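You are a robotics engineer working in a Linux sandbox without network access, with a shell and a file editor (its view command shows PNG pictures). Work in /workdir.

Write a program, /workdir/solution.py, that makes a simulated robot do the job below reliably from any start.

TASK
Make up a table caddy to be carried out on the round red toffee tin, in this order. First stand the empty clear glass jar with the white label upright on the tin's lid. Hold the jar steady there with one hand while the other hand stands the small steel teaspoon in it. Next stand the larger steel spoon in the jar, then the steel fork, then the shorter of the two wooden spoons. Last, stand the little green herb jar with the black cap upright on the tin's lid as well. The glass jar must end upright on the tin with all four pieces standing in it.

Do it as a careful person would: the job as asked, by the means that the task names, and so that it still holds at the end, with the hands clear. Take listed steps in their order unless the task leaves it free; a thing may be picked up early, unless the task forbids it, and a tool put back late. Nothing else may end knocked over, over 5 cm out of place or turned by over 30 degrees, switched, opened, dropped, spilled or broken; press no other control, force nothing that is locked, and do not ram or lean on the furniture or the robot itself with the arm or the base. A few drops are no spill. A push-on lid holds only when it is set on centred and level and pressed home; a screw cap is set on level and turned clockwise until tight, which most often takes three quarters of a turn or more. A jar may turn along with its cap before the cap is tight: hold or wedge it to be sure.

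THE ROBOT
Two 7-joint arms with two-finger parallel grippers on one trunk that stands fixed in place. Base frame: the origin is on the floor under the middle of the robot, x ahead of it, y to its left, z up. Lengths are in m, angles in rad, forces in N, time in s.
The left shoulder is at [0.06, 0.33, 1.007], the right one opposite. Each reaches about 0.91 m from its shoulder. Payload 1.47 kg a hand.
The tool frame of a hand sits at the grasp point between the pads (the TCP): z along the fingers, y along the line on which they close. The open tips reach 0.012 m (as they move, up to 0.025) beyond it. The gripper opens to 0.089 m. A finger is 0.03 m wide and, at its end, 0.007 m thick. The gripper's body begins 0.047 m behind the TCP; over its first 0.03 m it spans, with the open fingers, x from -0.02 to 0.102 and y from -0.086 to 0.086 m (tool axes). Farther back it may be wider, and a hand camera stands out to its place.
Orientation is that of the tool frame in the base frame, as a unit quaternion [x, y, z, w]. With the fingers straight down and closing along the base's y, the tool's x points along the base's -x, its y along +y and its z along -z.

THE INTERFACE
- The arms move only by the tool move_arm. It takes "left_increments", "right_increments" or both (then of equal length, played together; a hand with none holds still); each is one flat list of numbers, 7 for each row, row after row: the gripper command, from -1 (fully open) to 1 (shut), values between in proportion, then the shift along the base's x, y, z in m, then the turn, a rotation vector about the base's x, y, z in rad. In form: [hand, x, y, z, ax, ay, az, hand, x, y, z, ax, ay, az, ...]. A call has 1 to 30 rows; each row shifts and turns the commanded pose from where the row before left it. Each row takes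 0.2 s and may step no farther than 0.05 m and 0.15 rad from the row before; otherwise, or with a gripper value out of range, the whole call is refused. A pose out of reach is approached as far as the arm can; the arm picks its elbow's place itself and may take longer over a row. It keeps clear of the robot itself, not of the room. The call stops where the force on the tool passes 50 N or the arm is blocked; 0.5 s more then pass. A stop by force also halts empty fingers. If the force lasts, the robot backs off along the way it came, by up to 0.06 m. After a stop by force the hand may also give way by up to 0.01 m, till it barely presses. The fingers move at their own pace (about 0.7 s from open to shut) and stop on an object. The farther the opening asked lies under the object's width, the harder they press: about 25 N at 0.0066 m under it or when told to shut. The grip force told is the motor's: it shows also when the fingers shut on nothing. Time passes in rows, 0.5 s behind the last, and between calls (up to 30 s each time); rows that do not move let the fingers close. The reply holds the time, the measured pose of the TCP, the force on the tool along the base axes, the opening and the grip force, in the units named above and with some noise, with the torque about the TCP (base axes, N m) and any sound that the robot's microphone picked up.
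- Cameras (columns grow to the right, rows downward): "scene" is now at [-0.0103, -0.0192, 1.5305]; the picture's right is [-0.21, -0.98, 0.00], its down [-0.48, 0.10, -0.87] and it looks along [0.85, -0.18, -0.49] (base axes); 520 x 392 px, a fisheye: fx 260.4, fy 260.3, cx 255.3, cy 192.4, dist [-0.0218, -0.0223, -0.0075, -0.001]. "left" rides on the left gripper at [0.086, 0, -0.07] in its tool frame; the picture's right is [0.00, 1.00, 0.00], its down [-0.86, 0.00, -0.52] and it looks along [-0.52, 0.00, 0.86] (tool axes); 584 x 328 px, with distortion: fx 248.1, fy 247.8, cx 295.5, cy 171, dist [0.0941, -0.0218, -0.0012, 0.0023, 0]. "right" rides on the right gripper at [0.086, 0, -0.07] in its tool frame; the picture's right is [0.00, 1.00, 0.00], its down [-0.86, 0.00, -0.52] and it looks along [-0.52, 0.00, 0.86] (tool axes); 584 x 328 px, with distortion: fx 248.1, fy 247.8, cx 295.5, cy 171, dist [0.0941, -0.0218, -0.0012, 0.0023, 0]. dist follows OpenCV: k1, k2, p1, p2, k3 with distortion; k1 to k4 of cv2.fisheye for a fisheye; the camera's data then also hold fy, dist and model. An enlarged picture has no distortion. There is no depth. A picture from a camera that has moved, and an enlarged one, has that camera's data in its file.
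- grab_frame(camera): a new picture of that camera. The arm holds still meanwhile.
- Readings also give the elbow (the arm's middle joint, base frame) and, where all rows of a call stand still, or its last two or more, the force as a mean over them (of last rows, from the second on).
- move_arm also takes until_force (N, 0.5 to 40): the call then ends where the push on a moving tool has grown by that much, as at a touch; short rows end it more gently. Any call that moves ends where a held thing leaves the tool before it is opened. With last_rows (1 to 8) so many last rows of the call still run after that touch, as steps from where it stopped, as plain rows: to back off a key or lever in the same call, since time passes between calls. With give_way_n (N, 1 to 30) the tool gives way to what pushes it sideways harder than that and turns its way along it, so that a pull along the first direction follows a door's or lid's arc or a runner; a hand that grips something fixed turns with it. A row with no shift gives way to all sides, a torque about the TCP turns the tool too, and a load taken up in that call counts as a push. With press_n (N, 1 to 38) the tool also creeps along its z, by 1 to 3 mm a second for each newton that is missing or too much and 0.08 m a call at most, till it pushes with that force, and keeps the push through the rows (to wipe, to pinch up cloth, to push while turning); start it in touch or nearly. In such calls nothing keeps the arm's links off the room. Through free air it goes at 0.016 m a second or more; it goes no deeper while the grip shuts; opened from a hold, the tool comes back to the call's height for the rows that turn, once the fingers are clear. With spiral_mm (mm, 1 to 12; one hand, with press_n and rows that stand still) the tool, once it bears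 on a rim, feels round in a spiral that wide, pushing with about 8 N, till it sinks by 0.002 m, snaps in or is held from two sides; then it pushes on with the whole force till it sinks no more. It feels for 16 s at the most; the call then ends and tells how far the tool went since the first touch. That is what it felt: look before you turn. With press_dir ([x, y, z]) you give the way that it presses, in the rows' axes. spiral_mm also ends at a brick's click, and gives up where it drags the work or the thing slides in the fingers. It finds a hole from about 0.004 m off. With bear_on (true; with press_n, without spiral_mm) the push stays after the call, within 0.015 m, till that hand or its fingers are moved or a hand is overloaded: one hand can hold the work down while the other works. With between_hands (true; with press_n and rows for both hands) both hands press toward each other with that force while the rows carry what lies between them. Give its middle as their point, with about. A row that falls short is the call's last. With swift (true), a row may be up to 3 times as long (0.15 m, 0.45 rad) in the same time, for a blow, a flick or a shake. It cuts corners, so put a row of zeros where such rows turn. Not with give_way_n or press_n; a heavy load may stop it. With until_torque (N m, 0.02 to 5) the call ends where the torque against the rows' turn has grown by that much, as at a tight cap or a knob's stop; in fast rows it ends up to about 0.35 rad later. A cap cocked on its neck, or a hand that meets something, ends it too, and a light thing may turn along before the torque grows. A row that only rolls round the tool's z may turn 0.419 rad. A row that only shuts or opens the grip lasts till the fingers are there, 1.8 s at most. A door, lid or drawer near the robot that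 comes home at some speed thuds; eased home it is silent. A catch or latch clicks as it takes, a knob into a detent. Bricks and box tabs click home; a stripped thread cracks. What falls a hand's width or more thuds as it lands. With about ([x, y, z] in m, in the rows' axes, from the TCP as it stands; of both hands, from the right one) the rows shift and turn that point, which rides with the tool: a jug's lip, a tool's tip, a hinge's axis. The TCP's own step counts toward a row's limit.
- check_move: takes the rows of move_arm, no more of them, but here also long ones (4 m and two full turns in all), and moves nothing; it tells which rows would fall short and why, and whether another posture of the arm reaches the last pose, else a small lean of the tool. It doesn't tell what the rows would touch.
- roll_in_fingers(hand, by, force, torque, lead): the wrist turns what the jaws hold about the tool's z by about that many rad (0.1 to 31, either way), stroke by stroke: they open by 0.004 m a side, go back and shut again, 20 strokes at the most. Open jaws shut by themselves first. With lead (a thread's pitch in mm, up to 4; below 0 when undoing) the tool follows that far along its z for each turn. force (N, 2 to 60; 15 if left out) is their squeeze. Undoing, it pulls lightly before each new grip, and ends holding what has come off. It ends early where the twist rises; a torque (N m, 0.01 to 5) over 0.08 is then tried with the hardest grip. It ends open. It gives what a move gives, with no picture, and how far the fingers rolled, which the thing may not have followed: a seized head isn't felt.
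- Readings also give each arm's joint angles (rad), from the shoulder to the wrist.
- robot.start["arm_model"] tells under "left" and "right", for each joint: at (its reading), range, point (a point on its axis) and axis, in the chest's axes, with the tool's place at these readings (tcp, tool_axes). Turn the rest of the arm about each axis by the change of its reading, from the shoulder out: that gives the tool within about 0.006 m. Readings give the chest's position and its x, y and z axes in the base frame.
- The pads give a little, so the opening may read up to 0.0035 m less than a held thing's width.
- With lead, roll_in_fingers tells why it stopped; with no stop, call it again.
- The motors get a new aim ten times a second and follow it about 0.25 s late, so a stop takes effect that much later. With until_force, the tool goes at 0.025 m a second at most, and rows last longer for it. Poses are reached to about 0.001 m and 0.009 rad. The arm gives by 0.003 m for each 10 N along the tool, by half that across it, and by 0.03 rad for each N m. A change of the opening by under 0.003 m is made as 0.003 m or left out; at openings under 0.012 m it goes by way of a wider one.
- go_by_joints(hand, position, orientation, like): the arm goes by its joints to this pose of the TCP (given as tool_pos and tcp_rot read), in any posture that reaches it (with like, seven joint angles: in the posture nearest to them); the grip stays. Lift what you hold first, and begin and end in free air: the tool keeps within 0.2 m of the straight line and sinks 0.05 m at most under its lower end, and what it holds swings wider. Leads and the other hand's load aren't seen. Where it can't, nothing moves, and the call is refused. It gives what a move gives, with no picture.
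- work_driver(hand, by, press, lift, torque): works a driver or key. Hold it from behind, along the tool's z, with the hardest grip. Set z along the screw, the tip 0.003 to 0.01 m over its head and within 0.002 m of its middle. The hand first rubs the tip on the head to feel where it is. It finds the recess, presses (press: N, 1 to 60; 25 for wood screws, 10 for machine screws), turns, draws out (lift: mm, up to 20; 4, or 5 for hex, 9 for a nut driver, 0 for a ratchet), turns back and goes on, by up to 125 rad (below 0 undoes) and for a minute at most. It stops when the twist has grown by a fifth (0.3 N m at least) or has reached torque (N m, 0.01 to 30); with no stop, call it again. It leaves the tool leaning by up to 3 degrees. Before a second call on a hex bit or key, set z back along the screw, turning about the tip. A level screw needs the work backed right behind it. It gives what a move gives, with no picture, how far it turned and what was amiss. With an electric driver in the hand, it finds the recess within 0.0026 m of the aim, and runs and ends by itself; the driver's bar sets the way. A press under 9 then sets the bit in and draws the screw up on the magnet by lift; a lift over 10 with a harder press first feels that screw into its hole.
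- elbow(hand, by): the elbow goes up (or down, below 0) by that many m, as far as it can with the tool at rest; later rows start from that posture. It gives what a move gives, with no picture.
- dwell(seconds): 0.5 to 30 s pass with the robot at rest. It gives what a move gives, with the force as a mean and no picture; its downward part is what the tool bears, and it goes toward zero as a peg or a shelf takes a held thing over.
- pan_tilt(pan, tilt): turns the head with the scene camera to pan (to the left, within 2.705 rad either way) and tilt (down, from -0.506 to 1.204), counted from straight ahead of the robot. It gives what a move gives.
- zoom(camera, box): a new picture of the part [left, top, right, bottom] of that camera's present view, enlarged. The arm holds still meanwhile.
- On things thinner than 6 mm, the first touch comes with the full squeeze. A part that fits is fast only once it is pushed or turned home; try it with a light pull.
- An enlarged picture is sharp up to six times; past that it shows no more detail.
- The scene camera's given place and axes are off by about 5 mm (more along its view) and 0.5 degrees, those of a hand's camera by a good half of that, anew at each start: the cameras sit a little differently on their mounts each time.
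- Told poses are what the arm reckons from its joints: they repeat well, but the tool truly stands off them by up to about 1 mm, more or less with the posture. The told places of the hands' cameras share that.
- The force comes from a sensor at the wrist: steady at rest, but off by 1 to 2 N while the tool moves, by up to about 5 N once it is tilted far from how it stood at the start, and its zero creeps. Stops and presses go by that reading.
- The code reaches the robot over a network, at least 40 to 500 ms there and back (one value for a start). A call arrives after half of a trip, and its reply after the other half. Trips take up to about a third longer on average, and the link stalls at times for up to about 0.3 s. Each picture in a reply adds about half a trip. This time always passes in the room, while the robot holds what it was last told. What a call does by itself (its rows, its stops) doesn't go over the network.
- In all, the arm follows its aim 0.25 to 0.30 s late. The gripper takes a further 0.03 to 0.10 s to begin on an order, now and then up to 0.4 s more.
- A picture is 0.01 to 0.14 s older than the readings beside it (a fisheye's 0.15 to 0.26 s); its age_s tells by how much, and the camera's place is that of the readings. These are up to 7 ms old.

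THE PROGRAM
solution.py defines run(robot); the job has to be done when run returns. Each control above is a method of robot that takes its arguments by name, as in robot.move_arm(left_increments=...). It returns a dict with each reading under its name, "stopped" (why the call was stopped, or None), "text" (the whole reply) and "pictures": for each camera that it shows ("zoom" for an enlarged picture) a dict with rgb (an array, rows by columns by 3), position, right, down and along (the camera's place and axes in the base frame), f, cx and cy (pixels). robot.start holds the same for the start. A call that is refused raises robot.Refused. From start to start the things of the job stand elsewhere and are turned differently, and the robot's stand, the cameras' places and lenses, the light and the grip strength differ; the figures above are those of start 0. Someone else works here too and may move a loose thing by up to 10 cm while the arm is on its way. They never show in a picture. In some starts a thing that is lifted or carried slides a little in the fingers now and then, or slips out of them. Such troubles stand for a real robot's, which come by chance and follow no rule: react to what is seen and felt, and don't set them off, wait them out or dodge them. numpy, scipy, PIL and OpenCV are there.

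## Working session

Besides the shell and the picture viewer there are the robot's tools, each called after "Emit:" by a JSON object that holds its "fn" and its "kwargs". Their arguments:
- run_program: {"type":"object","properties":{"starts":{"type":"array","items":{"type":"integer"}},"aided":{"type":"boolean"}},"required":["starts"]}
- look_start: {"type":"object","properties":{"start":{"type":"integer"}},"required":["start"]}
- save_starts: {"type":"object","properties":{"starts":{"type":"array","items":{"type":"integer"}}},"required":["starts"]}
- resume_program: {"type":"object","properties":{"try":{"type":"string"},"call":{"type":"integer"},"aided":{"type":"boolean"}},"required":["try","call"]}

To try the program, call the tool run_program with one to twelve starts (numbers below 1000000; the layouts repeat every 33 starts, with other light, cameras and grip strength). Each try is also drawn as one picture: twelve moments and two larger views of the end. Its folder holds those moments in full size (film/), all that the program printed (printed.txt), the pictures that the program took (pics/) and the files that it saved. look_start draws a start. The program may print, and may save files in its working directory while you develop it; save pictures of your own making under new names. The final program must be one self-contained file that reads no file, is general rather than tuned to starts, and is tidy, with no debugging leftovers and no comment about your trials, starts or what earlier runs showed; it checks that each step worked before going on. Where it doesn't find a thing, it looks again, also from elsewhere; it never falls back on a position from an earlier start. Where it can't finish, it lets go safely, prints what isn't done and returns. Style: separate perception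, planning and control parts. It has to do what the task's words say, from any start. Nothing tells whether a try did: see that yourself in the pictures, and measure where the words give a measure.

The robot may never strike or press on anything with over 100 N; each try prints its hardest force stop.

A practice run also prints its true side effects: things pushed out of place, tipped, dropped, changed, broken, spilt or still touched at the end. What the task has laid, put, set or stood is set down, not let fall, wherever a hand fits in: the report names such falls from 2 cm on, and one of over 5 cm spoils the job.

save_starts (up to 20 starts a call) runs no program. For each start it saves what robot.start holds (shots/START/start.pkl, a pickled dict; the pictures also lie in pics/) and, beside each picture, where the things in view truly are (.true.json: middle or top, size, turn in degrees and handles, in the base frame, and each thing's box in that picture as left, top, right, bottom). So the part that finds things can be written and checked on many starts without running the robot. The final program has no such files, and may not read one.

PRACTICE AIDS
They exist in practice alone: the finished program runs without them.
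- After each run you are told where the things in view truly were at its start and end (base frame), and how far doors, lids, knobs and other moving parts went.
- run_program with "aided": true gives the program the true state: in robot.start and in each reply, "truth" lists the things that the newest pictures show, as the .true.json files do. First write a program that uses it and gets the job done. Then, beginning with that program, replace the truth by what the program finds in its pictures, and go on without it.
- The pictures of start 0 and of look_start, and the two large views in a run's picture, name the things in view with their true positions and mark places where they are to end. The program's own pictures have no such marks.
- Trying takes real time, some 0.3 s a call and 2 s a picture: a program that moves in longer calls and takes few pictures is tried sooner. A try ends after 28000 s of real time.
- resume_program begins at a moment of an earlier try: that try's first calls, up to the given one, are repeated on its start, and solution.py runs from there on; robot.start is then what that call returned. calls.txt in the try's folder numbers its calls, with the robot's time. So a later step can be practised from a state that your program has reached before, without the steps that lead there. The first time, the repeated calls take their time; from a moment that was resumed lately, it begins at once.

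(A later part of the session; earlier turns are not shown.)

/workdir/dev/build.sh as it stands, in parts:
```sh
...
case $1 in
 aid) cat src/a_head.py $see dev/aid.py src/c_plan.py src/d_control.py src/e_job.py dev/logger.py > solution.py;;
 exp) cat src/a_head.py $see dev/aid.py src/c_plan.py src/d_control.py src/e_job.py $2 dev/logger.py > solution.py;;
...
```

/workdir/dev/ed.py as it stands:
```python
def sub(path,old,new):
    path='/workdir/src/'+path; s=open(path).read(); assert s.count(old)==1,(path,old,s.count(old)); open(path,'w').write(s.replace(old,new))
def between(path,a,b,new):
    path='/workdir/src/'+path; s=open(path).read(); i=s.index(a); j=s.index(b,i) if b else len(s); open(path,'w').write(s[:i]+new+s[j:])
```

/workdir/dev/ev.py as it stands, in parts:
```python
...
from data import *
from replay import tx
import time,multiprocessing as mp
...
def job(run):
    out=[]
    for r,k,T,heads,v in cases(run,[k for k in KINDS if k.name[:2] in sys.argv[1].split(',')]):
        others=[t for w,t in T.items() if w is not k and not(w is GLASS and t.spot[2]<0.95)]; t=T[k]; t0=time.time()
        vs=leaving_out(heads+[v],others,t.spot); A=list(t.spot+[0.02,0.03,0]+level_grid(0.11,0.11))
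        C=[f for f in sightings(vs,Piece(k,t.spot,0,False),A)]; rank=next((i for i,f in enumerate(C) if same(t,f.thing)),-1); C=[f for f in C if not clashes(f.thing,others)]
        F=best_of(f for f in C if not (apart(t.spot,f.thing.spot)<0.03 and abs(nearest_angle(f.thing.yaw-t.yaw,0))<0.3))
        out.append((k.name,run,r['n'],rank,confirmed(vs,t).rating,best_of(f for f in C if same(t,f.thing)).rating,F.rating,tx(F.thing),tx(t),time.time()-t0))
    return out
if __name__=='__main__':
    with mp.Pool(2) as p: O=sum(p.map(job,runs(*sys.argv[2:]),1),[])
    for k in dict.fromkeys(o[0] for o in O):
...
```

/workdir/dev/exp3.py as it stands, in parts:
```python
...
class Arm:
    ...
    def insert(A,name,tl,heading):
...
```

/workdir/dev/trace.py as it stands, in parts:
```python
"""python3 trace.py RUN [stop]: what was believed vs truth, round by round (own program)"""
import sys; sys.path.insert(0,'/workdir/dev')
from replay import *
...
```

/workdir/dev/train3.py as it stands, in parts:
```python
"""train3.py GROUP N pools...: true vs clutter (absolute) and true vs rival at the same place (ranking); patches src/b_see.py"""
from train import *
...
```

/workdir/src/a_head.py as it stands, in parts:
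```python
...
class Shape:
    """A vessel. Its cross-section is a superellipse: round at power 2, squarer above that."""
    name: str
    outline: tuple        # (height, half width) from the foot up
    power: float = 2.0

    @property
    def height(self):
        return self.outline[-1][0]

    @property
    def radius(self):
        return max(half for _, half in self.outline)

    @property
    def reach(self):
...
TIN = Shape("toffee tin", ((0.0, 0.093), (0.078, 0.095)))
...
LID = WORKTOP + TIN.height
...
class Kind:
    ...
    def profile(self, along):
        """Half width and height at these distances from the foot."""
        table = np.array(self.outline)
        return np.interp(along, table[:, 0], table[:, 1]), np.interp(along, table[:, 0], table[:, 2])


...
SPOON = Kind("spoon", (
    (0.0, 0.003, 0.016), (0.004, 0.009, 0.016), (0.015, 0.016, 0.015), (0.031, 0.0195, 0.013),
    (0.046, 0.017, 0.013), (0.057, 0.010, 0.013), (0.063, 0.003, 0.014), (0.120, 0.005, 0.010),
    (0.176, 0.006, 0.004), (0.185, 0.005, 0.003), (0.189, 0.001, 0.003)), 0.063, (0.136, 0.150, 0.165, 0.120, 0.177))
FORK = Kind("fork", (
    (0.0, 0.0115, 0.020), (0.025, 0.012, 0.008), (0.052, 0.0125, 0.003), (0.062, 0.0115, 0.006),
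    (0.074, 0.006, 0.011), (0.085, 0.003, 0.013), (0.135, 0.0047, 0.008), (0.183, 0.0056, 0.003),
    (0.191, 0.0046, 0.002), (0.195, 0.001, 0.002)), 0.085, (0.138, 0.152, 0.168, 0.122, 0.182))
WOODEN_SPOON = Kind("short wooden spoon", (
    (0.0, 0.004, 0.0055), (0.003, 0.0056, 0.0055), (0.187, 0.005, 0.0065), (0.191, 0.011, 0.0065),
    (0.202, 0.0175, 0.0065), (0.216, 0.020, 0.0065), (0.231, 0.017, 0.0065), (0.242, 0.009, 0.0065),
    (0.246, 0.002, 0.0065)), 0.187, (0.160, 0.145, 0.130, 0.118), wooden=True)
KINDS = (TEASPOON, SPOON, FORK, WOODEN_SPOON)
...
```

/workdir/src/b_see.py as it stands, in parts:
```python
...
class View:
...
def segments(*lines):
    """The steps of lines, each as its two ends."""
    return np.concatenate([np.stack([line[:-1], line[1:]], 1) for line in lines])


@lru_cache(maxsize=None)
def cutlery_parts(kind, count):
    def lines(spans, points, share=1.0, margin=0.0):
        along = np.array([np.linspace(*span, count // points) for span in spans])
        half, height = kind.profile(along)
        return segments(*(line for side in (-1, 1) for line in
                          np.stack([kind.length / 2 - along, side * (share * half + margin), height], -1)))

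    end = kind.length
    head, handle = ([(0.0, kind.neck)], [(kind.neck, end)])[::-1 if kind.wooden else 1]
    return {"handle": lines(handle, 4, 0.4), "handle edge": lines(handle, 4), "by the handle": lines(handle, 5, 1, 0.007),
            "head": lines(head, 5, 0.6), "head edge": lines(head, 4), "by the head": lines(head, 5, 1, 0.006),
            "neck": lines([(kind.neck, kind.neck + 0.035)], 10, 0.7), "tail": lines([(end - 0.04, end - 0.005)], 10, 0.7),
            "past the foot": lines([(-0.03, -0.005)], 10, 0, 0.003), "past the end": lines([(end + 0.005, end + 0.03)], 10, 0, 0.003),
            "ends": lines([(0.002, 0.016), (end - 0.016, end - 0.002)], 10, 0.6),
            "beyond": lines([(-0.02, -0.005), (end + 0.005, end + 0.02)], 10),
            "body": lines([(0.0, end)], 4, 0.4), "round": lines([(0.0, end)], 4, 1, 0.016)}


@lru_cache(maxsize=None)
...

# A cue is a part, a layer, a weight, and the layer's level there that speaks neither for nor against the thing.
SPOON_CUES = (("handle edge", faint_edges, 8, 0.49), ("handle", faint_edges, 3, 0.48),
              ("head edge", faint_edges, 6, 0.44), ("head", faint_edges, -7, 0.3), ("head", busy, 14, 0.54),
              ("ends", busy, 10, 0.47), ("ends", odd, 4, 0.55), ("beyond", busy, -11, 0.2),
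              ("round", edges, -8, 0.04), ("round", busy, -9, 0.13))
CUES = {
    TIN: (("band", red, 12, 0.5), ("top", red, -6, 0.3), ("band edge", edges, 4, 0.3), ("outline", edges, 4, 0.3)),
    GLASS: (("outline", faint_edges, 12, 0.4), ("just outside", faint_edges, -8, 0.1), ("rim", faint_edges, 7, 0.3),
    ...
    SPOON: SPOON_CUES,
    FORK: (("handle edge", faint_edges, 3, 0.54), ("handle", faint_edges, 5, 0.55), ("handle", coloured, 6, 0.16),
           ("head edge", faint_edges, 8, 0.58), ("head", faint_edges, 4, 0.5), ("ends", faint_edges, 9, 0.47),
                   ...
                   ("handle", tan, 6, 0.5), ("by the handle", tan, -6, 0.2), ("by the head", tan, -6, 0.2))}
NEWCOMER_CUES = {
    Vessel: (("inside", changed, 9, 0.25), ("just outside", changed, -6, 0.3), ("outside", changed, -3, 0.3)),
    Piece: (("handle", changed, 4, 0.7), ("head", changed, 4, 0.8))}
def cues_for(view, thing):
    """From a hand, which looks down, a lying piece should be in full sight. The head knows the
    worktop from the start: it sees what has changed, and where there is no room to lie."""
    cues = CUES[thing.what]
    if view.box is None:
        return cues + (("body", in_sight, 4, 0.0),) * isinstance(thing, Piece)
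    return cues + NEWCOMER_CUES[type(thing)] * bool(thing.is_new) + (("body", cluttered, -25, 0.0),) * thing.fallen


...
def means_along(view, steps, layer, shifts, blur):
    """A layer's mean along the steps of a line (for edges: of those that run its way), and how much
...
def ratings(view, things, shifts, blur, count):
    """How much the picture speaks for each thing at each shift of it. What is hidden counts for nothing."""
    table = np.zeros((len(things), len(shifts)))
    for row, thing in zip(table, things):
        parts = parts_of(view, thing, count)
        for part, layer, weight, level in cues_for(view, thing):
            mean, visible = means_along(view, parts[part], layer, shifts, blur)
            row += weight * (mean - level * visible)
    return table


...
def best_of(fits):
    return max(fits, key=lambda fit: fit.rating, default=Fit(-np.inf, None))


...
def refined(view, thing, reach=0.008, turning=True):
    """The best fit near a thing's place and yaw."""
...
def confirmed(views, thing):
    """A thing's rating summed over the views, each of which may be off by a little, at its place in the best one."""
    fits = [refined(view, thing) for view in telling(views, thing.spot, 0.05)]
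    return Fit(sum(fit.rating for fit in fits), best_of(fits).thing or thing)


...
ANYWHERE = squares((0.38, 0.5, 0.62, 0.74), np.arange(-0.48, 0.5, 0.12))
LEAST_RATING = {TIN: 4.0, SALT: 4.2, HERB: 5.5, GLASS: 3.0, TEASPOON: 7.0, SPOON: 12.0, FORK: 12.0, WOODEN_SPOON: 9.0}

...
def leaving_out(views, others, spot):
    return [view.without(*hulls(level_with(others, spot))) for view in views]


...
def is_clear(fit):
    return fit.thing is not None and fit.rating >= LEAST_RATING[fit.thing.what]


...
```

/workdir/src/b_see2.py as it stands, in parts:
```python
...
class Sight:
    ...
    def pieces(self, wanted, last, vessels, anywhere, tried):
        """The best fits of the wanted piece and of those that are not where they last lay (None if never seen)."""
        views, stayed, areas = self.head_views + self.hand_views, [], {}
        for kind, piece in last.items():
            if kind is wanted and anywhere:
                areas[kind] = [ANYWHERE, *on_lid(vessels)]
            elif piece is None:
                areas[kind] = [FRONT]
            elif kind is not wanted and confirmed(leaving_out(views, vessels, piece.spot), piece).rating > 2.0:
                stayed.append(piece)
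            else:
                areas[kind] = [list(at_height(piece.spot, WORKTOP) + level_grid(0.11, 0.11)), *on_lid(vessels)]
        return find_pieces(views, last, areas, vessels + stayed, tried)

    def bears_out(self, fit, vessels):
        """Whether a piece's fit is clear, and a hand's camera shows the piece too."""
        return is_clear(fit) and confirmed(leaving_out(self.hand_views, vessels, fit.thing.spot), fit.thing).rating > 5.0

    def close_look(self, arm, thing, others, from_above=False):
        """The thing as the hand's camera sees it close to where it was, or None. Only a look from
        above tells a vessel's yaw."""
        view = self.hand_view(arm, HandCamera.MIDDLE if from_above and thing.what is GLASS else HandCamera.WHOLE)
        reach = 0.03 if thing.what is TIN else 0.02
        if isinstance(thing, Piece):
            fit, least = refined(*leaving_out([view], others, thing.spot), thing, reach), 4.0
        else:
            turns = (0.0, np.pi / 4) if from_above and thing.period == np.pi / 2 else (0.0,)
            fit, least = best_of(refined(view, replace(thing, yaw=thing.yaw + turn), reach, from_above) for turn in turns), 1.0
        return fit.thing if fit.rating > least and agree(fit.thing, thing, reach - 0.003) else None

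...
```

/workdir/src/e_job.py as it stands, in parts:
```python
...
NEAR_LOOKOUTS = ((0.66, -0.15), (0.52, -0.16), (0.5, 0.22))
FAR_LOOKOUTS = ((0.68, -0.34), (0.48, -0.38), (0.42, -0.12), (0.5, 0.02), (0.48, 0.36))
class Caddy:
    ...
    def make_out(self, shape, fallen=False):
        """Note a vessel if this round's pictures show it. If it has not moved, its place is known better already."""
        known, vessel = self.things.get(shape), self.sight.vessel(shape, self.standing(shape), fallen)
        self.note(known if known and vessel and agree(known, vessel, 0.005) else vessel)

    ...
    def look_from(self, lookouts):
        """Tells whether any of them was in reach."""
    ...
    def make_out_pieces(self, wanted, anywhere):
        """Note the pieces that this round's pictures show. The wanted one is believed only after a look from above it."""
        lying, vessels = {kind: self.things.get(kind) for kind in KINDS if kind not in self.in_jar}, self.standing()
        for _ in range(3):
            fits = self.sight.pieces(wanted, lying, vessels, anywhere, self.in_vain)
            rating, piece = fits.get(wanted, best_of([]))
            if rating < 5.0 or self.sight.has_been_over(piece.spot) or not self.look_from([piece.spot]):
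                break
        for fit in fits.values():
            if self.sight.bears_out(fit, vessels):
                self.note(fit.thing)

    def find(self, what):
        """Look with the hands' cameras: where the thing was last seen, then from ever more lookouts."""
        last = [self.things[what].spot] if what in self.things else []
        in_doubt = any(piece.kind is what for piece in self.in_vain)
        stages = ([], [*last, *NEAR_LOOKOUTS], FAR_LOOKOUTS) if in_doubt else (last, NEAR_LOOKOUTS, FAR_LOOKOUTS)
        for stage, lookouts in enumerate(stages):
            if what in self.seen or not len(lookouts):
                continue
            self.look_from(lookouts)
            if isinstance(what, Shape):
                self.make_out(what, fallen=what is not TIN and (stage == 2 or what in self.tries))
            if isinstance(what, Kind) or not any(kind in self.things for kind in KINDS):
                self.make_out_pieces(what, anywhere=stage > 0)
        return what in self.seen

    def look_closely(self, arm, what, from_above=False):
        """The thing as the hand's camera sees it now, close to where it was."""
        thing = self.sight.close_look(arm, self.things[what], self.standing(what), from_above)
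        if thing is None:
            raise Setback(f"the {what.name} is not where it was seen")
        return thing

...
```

```bash
cd /workdir/dev; cat > /tmp/e8.py <<'E'
import sys; sys.path.insert(0,'/workdir/dev')
from ed import *
between('b_see.py','    end = kind.length\n    head, handle','@lru_cache(maxsize=None)\ndef vessel_parts','''    end = kind.length
    head, handle = ((0.0, kind.neck), (kind.neck, end))[::-1 if kind.wooden else 1]
    return {"handle": lines(handle, 4, 0.4), "handle edge": lines(handle, 4), "by the handle": lines(handle, 5, 1, 0.007),
            "head": lines(head, 5, 0.6), "head edge": lines(head, 4), "by the head": lines(head, 5, 1, 0.006),
            "neck": lines((kind.neck, kind.neck + 0.035), 10, 0.7), "tail": lines((end - 0.04, end - 0.005), 10, 0.7),
            "foot": lines((0.002, 0.016), 10, 0.6), "past the foot": lines((-0.03, -0.005), 10, 0, 0.003),
            "end": lines((end - 0.016, end - 0.002), 10, 0.6), "past the end": lines((end + 0.005, end + 0.03), 10, 0, 0.003),
            "body": lines((0.0, end), 4, 0.4), "round": lines((0.0, end), 4, 1, 0.016)}


''')
between('b_see.py','    def lines(spans, points','    end = kind.length\n','''    def lines(span, points, share=1.0, margin=0.0):
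        along = np.linspace(*span, count // points)
        half, height = kind.profile(along)
        return segments(*(np.stack([kind.length / 2 - along, side * (share * half + margin), height], -1) for side in (-1, 1)))

''')
between('b_see.py','# A cue is a part','CUES = {\n    TIN','''# A cue is a part, a layer, a weight, and the layer's level there that speaks neither for nor against
# the thing. Where it names several parts, the weakest of them counts.
SPOON_CUES = (("handle edge", faint_edges, 5, 0.59), ("head edge", faint_edges, 6, 0.34), ("head", busy, 19, 0.65),
              ("head edge, neck, tail", faint_edges, 20, 0.29), ("by the handle", odd, -4, 0.12),
              ("by the handle", faint_edges, -10, 0.18), ("past the end", busy, -16, 0.13),
              ("past the foot", busy, -4, 0.13), ("round", busy, -18, 0.13), ("round", faint_edges, -12, 0.06))
''')
between('b_see.py','    FORK: (("handle edge"','NEWCOMER_CUES','''    FORK: (("handle edge", faint_edges, 3, 0.7), ("head edge", faint_edges, 12, 0.58), ("tail", odd, 13, 0.84),
           ("head edge, neck, tail", faint_edges, 14, 0.57), ("foot", faint_edges, 7, 0.7), ("end", faint_edges, 6, 0.7),
           ("by the handle", odd, -7, 0.11), ("by the head", odd, -7, 0.07), ("past the end", odd, -10, 0.2),
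           ("past the foot", odd, -9, 0.24), ("round", busy, -6, 0.1)),
    WOODEN_SPOON: (("handle edge", edges, 8, 0.3), ("head edge", edges, 8, 0.3), ("head", tan, 12, 0.5),
                   ("handle", tan, 12, 0.5), ("by the handle", tan, -12, 0.2), ("by the head", tan, -12, 0.2))}
''')
sub('b_see.py','(("body", in_sight, 4, 0.0),)','(("body", in_sight, 8, 0.0),)')
sub('b_see.py','''    return cues + NEWCOMER_CUES[type(thing)] * bool(thing.is_new) + (("body", cluttered, -25, 0.0),) * thing.fallen''',
'''    is_new = bool(thing.spot[2] == LID) or isinstance(thing, Piece) and thing.is_new
    return cues + NEWCOMER_CUES[type(thing)] * is_new + (("body", cluttered, -25, 0.0),) * thing.fallen''')
sub('b_see.py','''worktop from the start: it sees what has changed, and where there is no room to lie."""''','''worktop and the bare lid from the start: it sees what is new, and where there is no room to lie."""''')
between('a_head.py','''    @property
    def is_new(self):''','''    @property
    def period''','')
sub('b_see.py','''        for part, layer, weight, level in cues_for(view, thing):
            mean, visible = means_along(view, parts[part], layer, shifts, blur)
            row += weight * (mean - level * visible)
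''','''        for names, layer, weight, level in cues_for(view, thing):
            means = [means_along(view, parts[name], layer, shifts, blur) for name in names.split(", ")]
            row += weight * np.min([mean - level * visible for mean, visible in means], axis=0)
''')
sub('b_see.py','TEASPOON: 7.0, SPOON: 12.0, FORK: 12.0, WOODEN_SPOON: 9.0}','TEASPOON: 3.0, SPOON: 8.0, FORK: 6.0, WOODEN_SPOON: 16.0}\nLEAST_IN_ONE_VIEW = 1.0')
sub('b_see2.py','piece).rating > 2.0:','piece).rating > -4.0:')
sub('b_see2.py','''        return is_clear(fit) and confirmed(leaving_out(self.hand_views, vessels, fit.thing.spot), fit.thing).rating > 5.0''',
'''        return (is_clear(fit)
                and confirmed(leaving_out(self.hand_views, vessels, fit.thing.spot), fit.thing).rating > LEAST_IN_ONE_VIEW)''')
sub('b_see2.py','''            fit, least = refined(*leaving_out([view], others, thing.spot), thing, reach), 4.0''','''            fit = refined(*leaving_out([view], others, thing.spot), thing, reach)''')
sub('b_see2.py','''            fit, least = best_of(refined(view, replace(thing, yaw=thing.yaw + turn), reach, from_above) for turn in turns), 1.0
        return fit.thing if fit.rating > least and''','''            fit = best_of(refined(view, replace(thing, yaw=thing.yaw + turn), reach, from_above) for turn in turns)
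        return fit.thing if fit.rating > LEAST_IN_ONE_VIEW and''')
sub('e_job.py','if rating < 5.0 or','if rating < 0.0 or')
between('e_job.py','    def find(self, what):','    def look_closely','''    def find(self, what):
        """Look with the hands' cameras: where the thing was last seen, then from ever more lookouts.
        The more sightings have come to nothing, the more widely it looks before it believes another."""
        last = [self.things[what].spot] if what in self.things else []
        doubts = min(sum(piece.kind is what for piece in self.in_vain), 2)
        for stage, lookouts in enumerate((last, NEAR_LOOKOUTS, FAR_LOOKOUTS)):
            if what in self.seen or not len(lookouts):
                continue
            self.look_from(lookouts)
            if isinstance(what, Shape):
                self.make_out(what, fallen=what is not TIN and (stage == 2 or what in self.tries))
            if stage >= doubts and (isinstance(what, Kind) or not any(kind in self.things for kind in KINDS)):
                self.make_out_pieces(what, anywhere=stage > 0)
        return what in self.seen

''')
E
python3 /tmp/e8.py; ./build.sh log; sed -i 's/others=\[t for w,t in T.items() if w is not k and not(w is GLASS and t.spot\[2\]<0.95)\]/others=[t for w,t in T.items() if w is not k and not(w is GLASS and t.spot[2]<0.95)]+[rim(run)]/; s/^from replay import tx/from replay import tx\nfrom cand import rim/; s/mp.Pool(2)/mp.Pool(2,maxtasksperchild=1)/' ev.py; time timeout 570 python3 ev.py te,sp,fo,sh 017 016_start19 016_start3 015_start11 015_start13 014 012
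```

```text
teaspoon 46 t3.9 ranks [ 1 42  2  0  0  0  0  0  0  1] true [11.  11.3 11.7 11.9 12.2 12.3 12.8 12.9] false [-15.4 -13.3 -11.7 -10.5  -9.   -9.   -8.8  -8.7]
    017_start101 43 rank 0 15.2 15.2 F 5.9 0.702 -0.000 0.91|330) n(0.530 -0.180 0.91|0)
    017_start100 19 rank -1 11.0 -inf F -inf None n(0.531 -0.191 0.91|0)
    017_start104 93 rank 0 12.3 12.3 F 9.0 (0.649 0.017 0.91|345) n(0.530 -0.180 0.91|0)
    012_start3 127 rank 1 12.8 12.7 F 8.4 0.749 -0.004 0.91|145) (0.636 -0.179 0.91|27)
    016_start19 148 rank 0 19.8 19.8 F 15.4 0.707 -0.227 0.91|176) 0.610 -0.216 0.91|347)
    015_start11 16 rank 0 12.2 12.2 F 7.7 0.454 -0.275 0.91|177) n(0.530 -0.230 0.91|0)
    012_start3 157 rank 1 11.9 11.9 F 7.1 (0.637 0.014 0.91|313) (0.636 -0.179 0.91|27)
spoon 23 t3.9 ranks [ 0 23] true [25.1 27.6 28.4 29.8 29.9 30.  30.1 31.3] false [-14.2 -12.6 -12.3 -11.8 -11.6 -11.1 -11.  -10.9]
    017_start106 21 rank 0 25.1 25.2 F 11.1 (0.353 0.172 0.91|267) (0.405 0.190 0.91|270)
    017_start108 21 rank 0 29.9 29.9 F 14.2 (0.354 0.169 0.91|266) (0.405 0.190 0.91|270)
    014_start70 19 rank 0 28.4 28.4 F 12.3 (0.404 0.169 0.91|267) (0.455 0.190 0.91|270)
    014_start70 153 rank 0 27.6 27.7 F 11.0 (0.403 0.174 0.91|267) (0.455 0.190 0.91|270)
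    017_start100 22 rank 0 31.3 31.2 F 12.6 (0.452 0.380 0.91|283) n(0.464 0.250 0.91|93)
    017_start107 21 rank 0 29.8 29.9 F 10.1 (0.403 0.215 0.91|265) (0.455 0.240 0.91|270)
    016_start19 179 rank 0 30.1 30.1 F 10.0 (0.453 0.175 0.91|266) (0.505 0.190 0.91|270)
fork 37 t3.7 ranks [ 0 37] true [20.  20.  20.1 20.3 20.3 21.2 23.7 24.4] false [-1.9 -1.6 -0.8 -0.6 -0.1  1.7  1.9  2.7]
    017_start107 112 rank 0 21.2 21.3 F -1.7 k(0.405 0.270 0.91|83) k(0.533 0.231 0.91|90)
    017_start100 76 rank 0 28.4 28.4 F 1.9 k(0.521 0.223 0.91|96) (0.520 0.200 0.91|270)
    016_start19 201 rank 0 27.2 27.1 F 0.6 (0.453 0.202 0.91|276) (0.570 0.200 0.91|270)
    017_start100 44 rank 0 28.3 28.2 F 1.6 k(0.519 0.226 0.91|98) (0.520 0.200 0.91|270)
    017_start104 46 rank 0 27.3 27.3 F 0.1 k(0.406 0.218 0.91|83) (0.520 0.200 0.91|270)
    017_start100 22 rank 0 33.1 33.0 F 0.8 (0.514 0.220 0.91|100) (0.520 0.200 0.91|270)
    015_start11 220 rank 0 30.2 30.2 F -2.8 k(0.513 0.228 0.91|91) (0.517 0.233 0.91|271)
short wooden spoon 33 t2.3 ranks [ 1 31  0  1] true [ 5.6 19.8 30.8 30.9 31.1 32.5 35.3 36.1] false [-63.8 -17.4 -17.2 -17.  -16.1 -15.8 -15.5 -15.2]
    015_start11 287 rank -1 5.6 -inf F 14.8 (0.571 0.007 0.91|334) (0.570 0.007 0.91|155)
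    015_start11 301 rank 2 19.8 16.9 F 63.8 (0.570 0.008 0.91|334) (0.570 0.007 0.91|155)
    017_start107 21 rank 0 30.8 30.8 F 9.5 (0.394 0.288 0.91|270) n(0.390 0.250 0.91|90)
    017_start101 21 rank 0 36.6 36.6 F 14.4 (0.393 0.261 0.91|270) n(0.390 0.200 0.91|90)
    015_start11 19 rank 0 32.5 32.5 F 9.9 (0.393 0.159 0.91|275) n(0.390 0.150 0.91|90)
    017_start104 24 rank 0 36.5 36.5 F 13.7 (0.394 0.259 0.91|270) n(0.390 0.200 0.91|90)
    017_start101 90 rank 0 38.7 38.8 F 14.7 n(0.424 0.192 0.91|71) n(0.390 0.200 0.91|90)
real	4m17.331s
user	8m12.076s
sys	0m6.127s
```

```bash
cd /workdir; ls; wc -l src/*.py solution.py; ls dev; ls -d */ | head -30; ls tries 2>/dev/null | tail -12
```

```text
__pycache__
dev
pics
runs
shots
solution.py
src
start0
   308 src/a_head.py
   499 src/b_see.py
   161 src/b_see2.py
   386 src/c_plan.py
   204 src/d_control.py
   391 src/e_job.py
  1967 solution.py
  3916 total
aid.py
an.py
arm_low.py
base.py
build.sh
cand.py
close.py
common.py
data.py
dbg1.py
ed.py
elb.py
ev.py
exp1.py
exp2.py
exp3.py
exp4.py
exp5.py
fake.py
feat.py
held.py
k2.py
kin.py
lg.py
lidfit.py
lidset.py
logger.py
mc.py
mc2.py
moves.py
multi.py
reach.py
replay.py
showf.py
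slips.py
sol.py
t1.py
t2.py
t3.py
t4.py
t5.py
t6.py
top.py
trace.py
train.py
train2.py
train3.py
util.py
v.png
v2.png
v_left.png
v_right.png
v_scene.png
xa.py
__pycache__/
dev/
pics/
runs/
shots/
src/
start0/
```

```bash
cd /workdir; cat src/a_head.py
```

```text
"""Make up a table caddy on the toffee tin.

The glass jar is stood on the tin's lid, the teaspoon (while the other hand holds the jar), the
spoon, the fork and the short wooden spoon are stood in it, and the herb jar is stood beside it.

Parts: geometry, perception (pictures to things), planning (things to routes), control (routes to
robot calls) and the job itself. Lengths are in m, angles in rad, all in the base frame.
"""
from contextlib import suppress
from copy import copy
from dataclasses import dataclass, replace
from enum import Enum
from functools import lru_cache
from itertools import product
from typing import NamedTuple

import cv2
import numpy as np
from scipy.ndimage import maximum_filter
from scipy.spatial.transform import Rotation

# ======================================================================================
# The things and their measures
# ======================================================================================

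WORKTOP = 0.91            # height of the worktop; every pick and set-down ends by touch
CUPBOARD_FRONT, CUPBOARD_BOTTOM = 0.53, 1.45      # the wall cupboards keep within these


@dataclass(frozen=True, eq=False)
class Shape:
    """A vessel. Its cross-section is a superellipse: round at power 2, squarer above that."""
    name: str
    outline: tuple        # (height, half width) from the foot up
    power: float = 2.0

    @property
    def height(self):
        return self.outline[-1][0]

    @property
    def radius(self):
        return max(half for _, half in self.outline)

    @property
    def reach(self):
        """From its axis to a corner."""
        return self.radius * 2 ** (0.5 - 1 / self.power)

    def wall(self, heights, angles):
        """Points of its wall in its own frame."""
        heights, angles = np.broadcast_arrays(heights, angles)
        cos, sin = np.cos(angles), np.sin(angles)
        out = np.interp(heights, *zip(*self.outline)) / (abs(cos) ** self.power + abs(sin) ** self.power) ** (1 / self.power)
        return np.stack([out * cos, out * sin, heights], -1)

    @lru_cache(maxsize=None)
    def corners(self, sides):
        heights = np.array([height for height, _ in self.outline])[:, None]
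        return self.wall(heights, np.arange(sides) * 2 * np.pi / sides).reshape(-1, 3)


TIN = Shape("toffee tin", ((0.0, 0.093), (0.078, 0.095)))
GLASS = Shape("glass jar", ((0.0, 0.039), (0.005, 0.042), (0.088, 0.042), (0.097, 0.036), (0.114, 0.036)), 3.25)
HERB = Shape("herb jar", ((0.0, 0.0195), (0.068, 0.0195), (0.078, 0.017), (0.098, 0.017)))
SALT = Shape("salt canister", ((0.0, 0.033), (0.145, 0.034)))
LID = WORKTOP + TIN.height


@dataclass(frozen=True, eq=False)
class Kind:
    """A piece of cutlery. Its foot is the end that goes down into the jar."""
    name: str
    outline: tuple        # (distance from the foot, half width, height when it lies) along it
    neck: float           # distance from the foot at which head and handle meet
    grips: tuple          # distances from the foot at which it may be pinched, best first
    wooden: bool = False

    @property
    def length(self):
        return self.outline[-1][0]

    def profile(self, along):
        """Half width and height at these distances from the foot."""
        table = np.array(self.outline)
        return np.interp(along, table[:, 0], table[:, 1]), np.interp(along, table[:, 0], table[:, 2])


TEASPOON = Kind("teaspoon", (
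    (0.0, 0.002, 0.012), (0.003, 0.006, 0.012), (0.011, 0.0115, 0.011), (0.023, 0.0145, 0.010),
    (0.034, 0.013, 0.010), (0.042, 0.008, 0.010), (0.047, 0.003, 0.011), (0.090, 0.0038, 0.008),
    (0.130, 0.0047, 0.003), (0.137, 0.004, 0.002), (0.140, 0.001, 0.002)), 0.047, (0.116, 0.122, 0.128, 0.108))
SPOON = Kind("spoon", (
    (0.0, 0.003, 0.016), (0.004, 0.009, 0.016), (0.015, 0.016, 0.015), (0.031, 0.0195, 0.013),
    (0.046, 0.017, 0.013), (0.057, 0.010, 0.013), (0.063, 0.003, 0.014), (0.120, 0.005, 0.010),
    (0.176, 0.006, 0.004), (0.185, 0.005, 0.003), (0.189, 0.001, 0.003)), 0.063, (0.136, 0.150, 0.165, 0.120, 0.177))
FORK = Kind("fork", (
    (0.0, 0.0115, 0.020), (0.025, 0.012, 0.008), (0.052, 0.0125, 0.003), (0.062, 0.0115, 0.006),
    (0.074, 0.006, 0.011), (0.085, 0.003, 0.013), (0.135, 0.0047, 0.008), (0.183, 0.0056, 0.003),
    (0.191, 0.0046, 0.002), (0.195, 0.001, 0.002)), 0.085, (0.138, 0.152, 0.168, 0.122, 0.182))
WOODEN_SPOON = Kind("short wooden spoon", (
    (0.0, 0.004, 0.0055), (0.003, 0.0056, 0.0055), (0.187, 0.005, 0.0065), (0.191, 0.011, 0.0065),
    (0.202, 0.0175, 0.0065), (0.216, 0.020, 0.0065), (0.231, 0.017, 0.0065), (0.242, 0.009, 0.0065),
    (0.246, 0.002, 0.0065)), 0.187, (0.160, 0.145, 0.130, 0.118), wooden=True)
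KINDS = (TEASPOON, SPOON, FORK, WOODEN_SPOON)

# ======================================================================================
# Geometry
# ======================================================================================

UP = np.array([0.0, 0.0, 1.0])
deg = np.radians


def heading(azimuth):
    return np.array([np.cos(azimuth), np.sin(azimuth), 0.0])


def azimuth_of(vector):
    return float(np.arctan2(vector[1], vector[0]))


def nearest_angle(angle, to, period=2 * np.pi):
    return to + (angle - to + period / 2) % period - period / 2


def at_height(point, z):
    return np.array([point[0], point[1], z], float)


def apart(a, b):
    """Level distance between two points."""
    return float(np.hypot(a[0] - b[0], a[1] - b[1]))


def turn_between(first, second):
    return Rotation.from_matrix(second @ first.T).as_rotvec()


@dataclass(frozen=True, eq=False)
class Pose:
    """A hand whose fingers close level. They lean from straight down toward the azimuth, which is
    also the camera's side. The azimuth is not wrapped: it tells how the wrist is wound."""
    point: np.ndarray
    azimuth: float
    lean: float

    @property
    def axes(self):
        ahead, sin, cos = heading(self.azimuth), np.sin(self.lean), np.cos(self.lean)
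        return np.column_stack([ahead * cos + UP * sin, [ahead[1], -ahead[0], 0.0], ahead * sin - UP * cos])

    def moved(self, shift):
        return replace(self, point=self.point + shift)

    def at(self, z):
        return replace(self, point=at_height(self.point, z))

    def placing(self, local, target):
        """The same bearing, moved so that a point of the tool frame lies at the target."""
        return replace(self, point=target - self.axes @ local)

    def to_base(self, local):
        return self.point + local @ self.axes.T

    def to_tool(self, points):
        return (points - self.point) @ self.axes


def post(spot, radius, height):
    """An obstacle: an upright cylinder as (x, y, radius, bottom, top)."""
    return spot[0], spot[1], radius, spot[2], spot[2] + height


@dataclass(frozen=True, eq=False)
class Vessel:
    """A vessel at its spot (the point of the surface under its middle). The yaw is the way that a
    face looks, or, if it has fallen over, the way that its top points."""
    shape: Shape
    spot: np.ndarray
    yaw: float = 0.0
    fallen: bool = False

    @property
    def what(self):
        return self.shape

    @property
    def period(self):
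        """The turn after which it looks the same again."""
        return 2 * np.pi if self.fallen else np.pi / 2 if self.shape.power > 2 else 0.0

    @property
    def axes(self):
        ahead, side = heading(self.yaw), heading(self.yaw + np.pi / 2)
        return np.column_stack([-UP, side, ahead] if self.fallen else [ahead, side, UP])

    @property
    def foot(self):
        if self.fallen:
            return self.spot + self.shape.radius * UP - self.shape.height / 2 * heading(self.yaw)
        return self.spot

    def to_base(self, local):
        return self.foot + local @ self.axes.T

    def on_axis(self, height):
        return self.foot + np.multiply.outer(height, self.axes[:, 2])

    def hull(self, sides=8):
        return self.to_base(self.shape.corners(sides))

    def convex_parts(self):
        return [self.hull(24)]

    def inner_points(self):
        return self.on_axis(np.linspace(0.1, 0.9, 5) * self.shape.height)

    def posts(self):
        shape = self.shape
        if self.fallen:
            return [post(at_height(point, self.spot[2]), shape.radius, 2 * shape.radius)
                    for point in self.on_axis(shape.height * np.array([0.2, 0.5, 0.8]))]
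        return [post(self.spot, shape.reach, shape.height)]


@dataclass(frozen=True, eq=False)
class Piece:
    """A lying piece at its spot (the point of the surface under its middle). Its foot points to the
    yaw. If it is propped on the tin, it rises from its foot by the tilt."""
    kind: Kind
    spot: np.ndarray
    yaw: float
    is_new: bool = False      # whether it has come to its place since the start
    tilt: float = 0.0
    period, fallen = 2 * np.pi, True

    @property
    def what(self):
        return self.kind

    def to_base(self, local):
        ahead, sin, cos = heading(self.yaw), np.sin(self.tilt), np.cos(self.tilt)
        axes = np.array([ahead * cos - UP * sin, heading(self.yaw + np.pi / 2), ahead * sin + UP * cos])
        return self.spot + self.kind.length / 2 * sin * UP + local @ axes

    def spine(self, along, side=0.0):
        """Points of its middle line (or, at side 1 or -1, of an edge) at these distances from the foot."""
        half, height = self.kind.profile(along)
        return self.to_base(np.stack([self.kind.length / 2 - np.asarray(along), side * half, height], -1))

    def hull(self, sides=8):
        return np.concatenate([self.spine(np.linspace(0.0, self.kind.length, sides), side) for side in (-1, 1)])

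    def convex_parts(self):
        return list(self.hull(24).reshape(2, 6, 4, 3).swapaxes(0, 1).reshape(6, 8, 3))

    def inner_points(self):
        return self.spine(np.linspace(0.05, 0.95, 30) * self.kind.length)

    def posts(self):
        along = np.linspace(0.004, self.kind.length - 0.004, 24)
        return [post(at_height(point, self.spot[2]), max(half, 0.005), point[2] - self.spot[2] + 0.004)
                for point, half in zip(self.spine(along), self.kind.profile(along)[0])]


@dataclass(frozen=True, eq=False)
class Rim:
    """The hob's left edge. It runs along x through the spot, and stands a little proud of the worktop."""
    spot: np.ndarray
    what = "hob's rim"

    def convex_parts(self):
        part = np.array(list(product((-0.03, 0.03), (-0.002, 0.006), (0.003,))))
        return [self.spot + part + [x, 0.0, 0.0] for x in np.arange(-0.21, 0.22, 0.06)]

    def posts(self):
        return [post(self.spot + [x, 0.0, 0.0], 0.008, 0.004) for x in np.arange(-0.2, 0.2, 0.012)]


def shifted(thing, shift):
    return replace(thing, spot=thing.spot + shift)


def agree(first, second, within):
    """Whether two sightings show a thing in the same place and stance."""
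    return first.fallen == second.fallen and np.linalg.norm(first.spot - second.spot) < within


def stands_on(thing, tin):
    """Whether a vessel is upright and wholly on the tin's lid."""
    return (not thing.fallen and thing.spot[2] == LID
            and apart(thing.spot, tin.spot) + thing.shape.radius < TIN.radius + 0.003)


def clearances(points, posts):
    """Each point's distance from the obstacles and the cupboards overhead."""
    points = np.reshape(points, (-1, 3))
    x, y, radius, bottom, top = np.reshape(posts, (-1, 5)).T
    out = np.hypot(points[:, :1] - x, points[:, 1:2] - y) - radius
    over = np.maximum(points[:, 2:] - top, bottom - points[:, 2:])
    distance = np.hypot(np.maximum(out, 0), np.maximum(over, 0)) + np.minimum(np.maximum(out, over), 0)
    return np.minimum(distance.min(1, initial=np.inf),
                      np.maximum(CUPBOARD_FRONT - points[:, 0], CUPBOARD_BOTTOM - points[:, 2]))


def room_round(points, posts):
    return float(clearances(points, posts).min())
```

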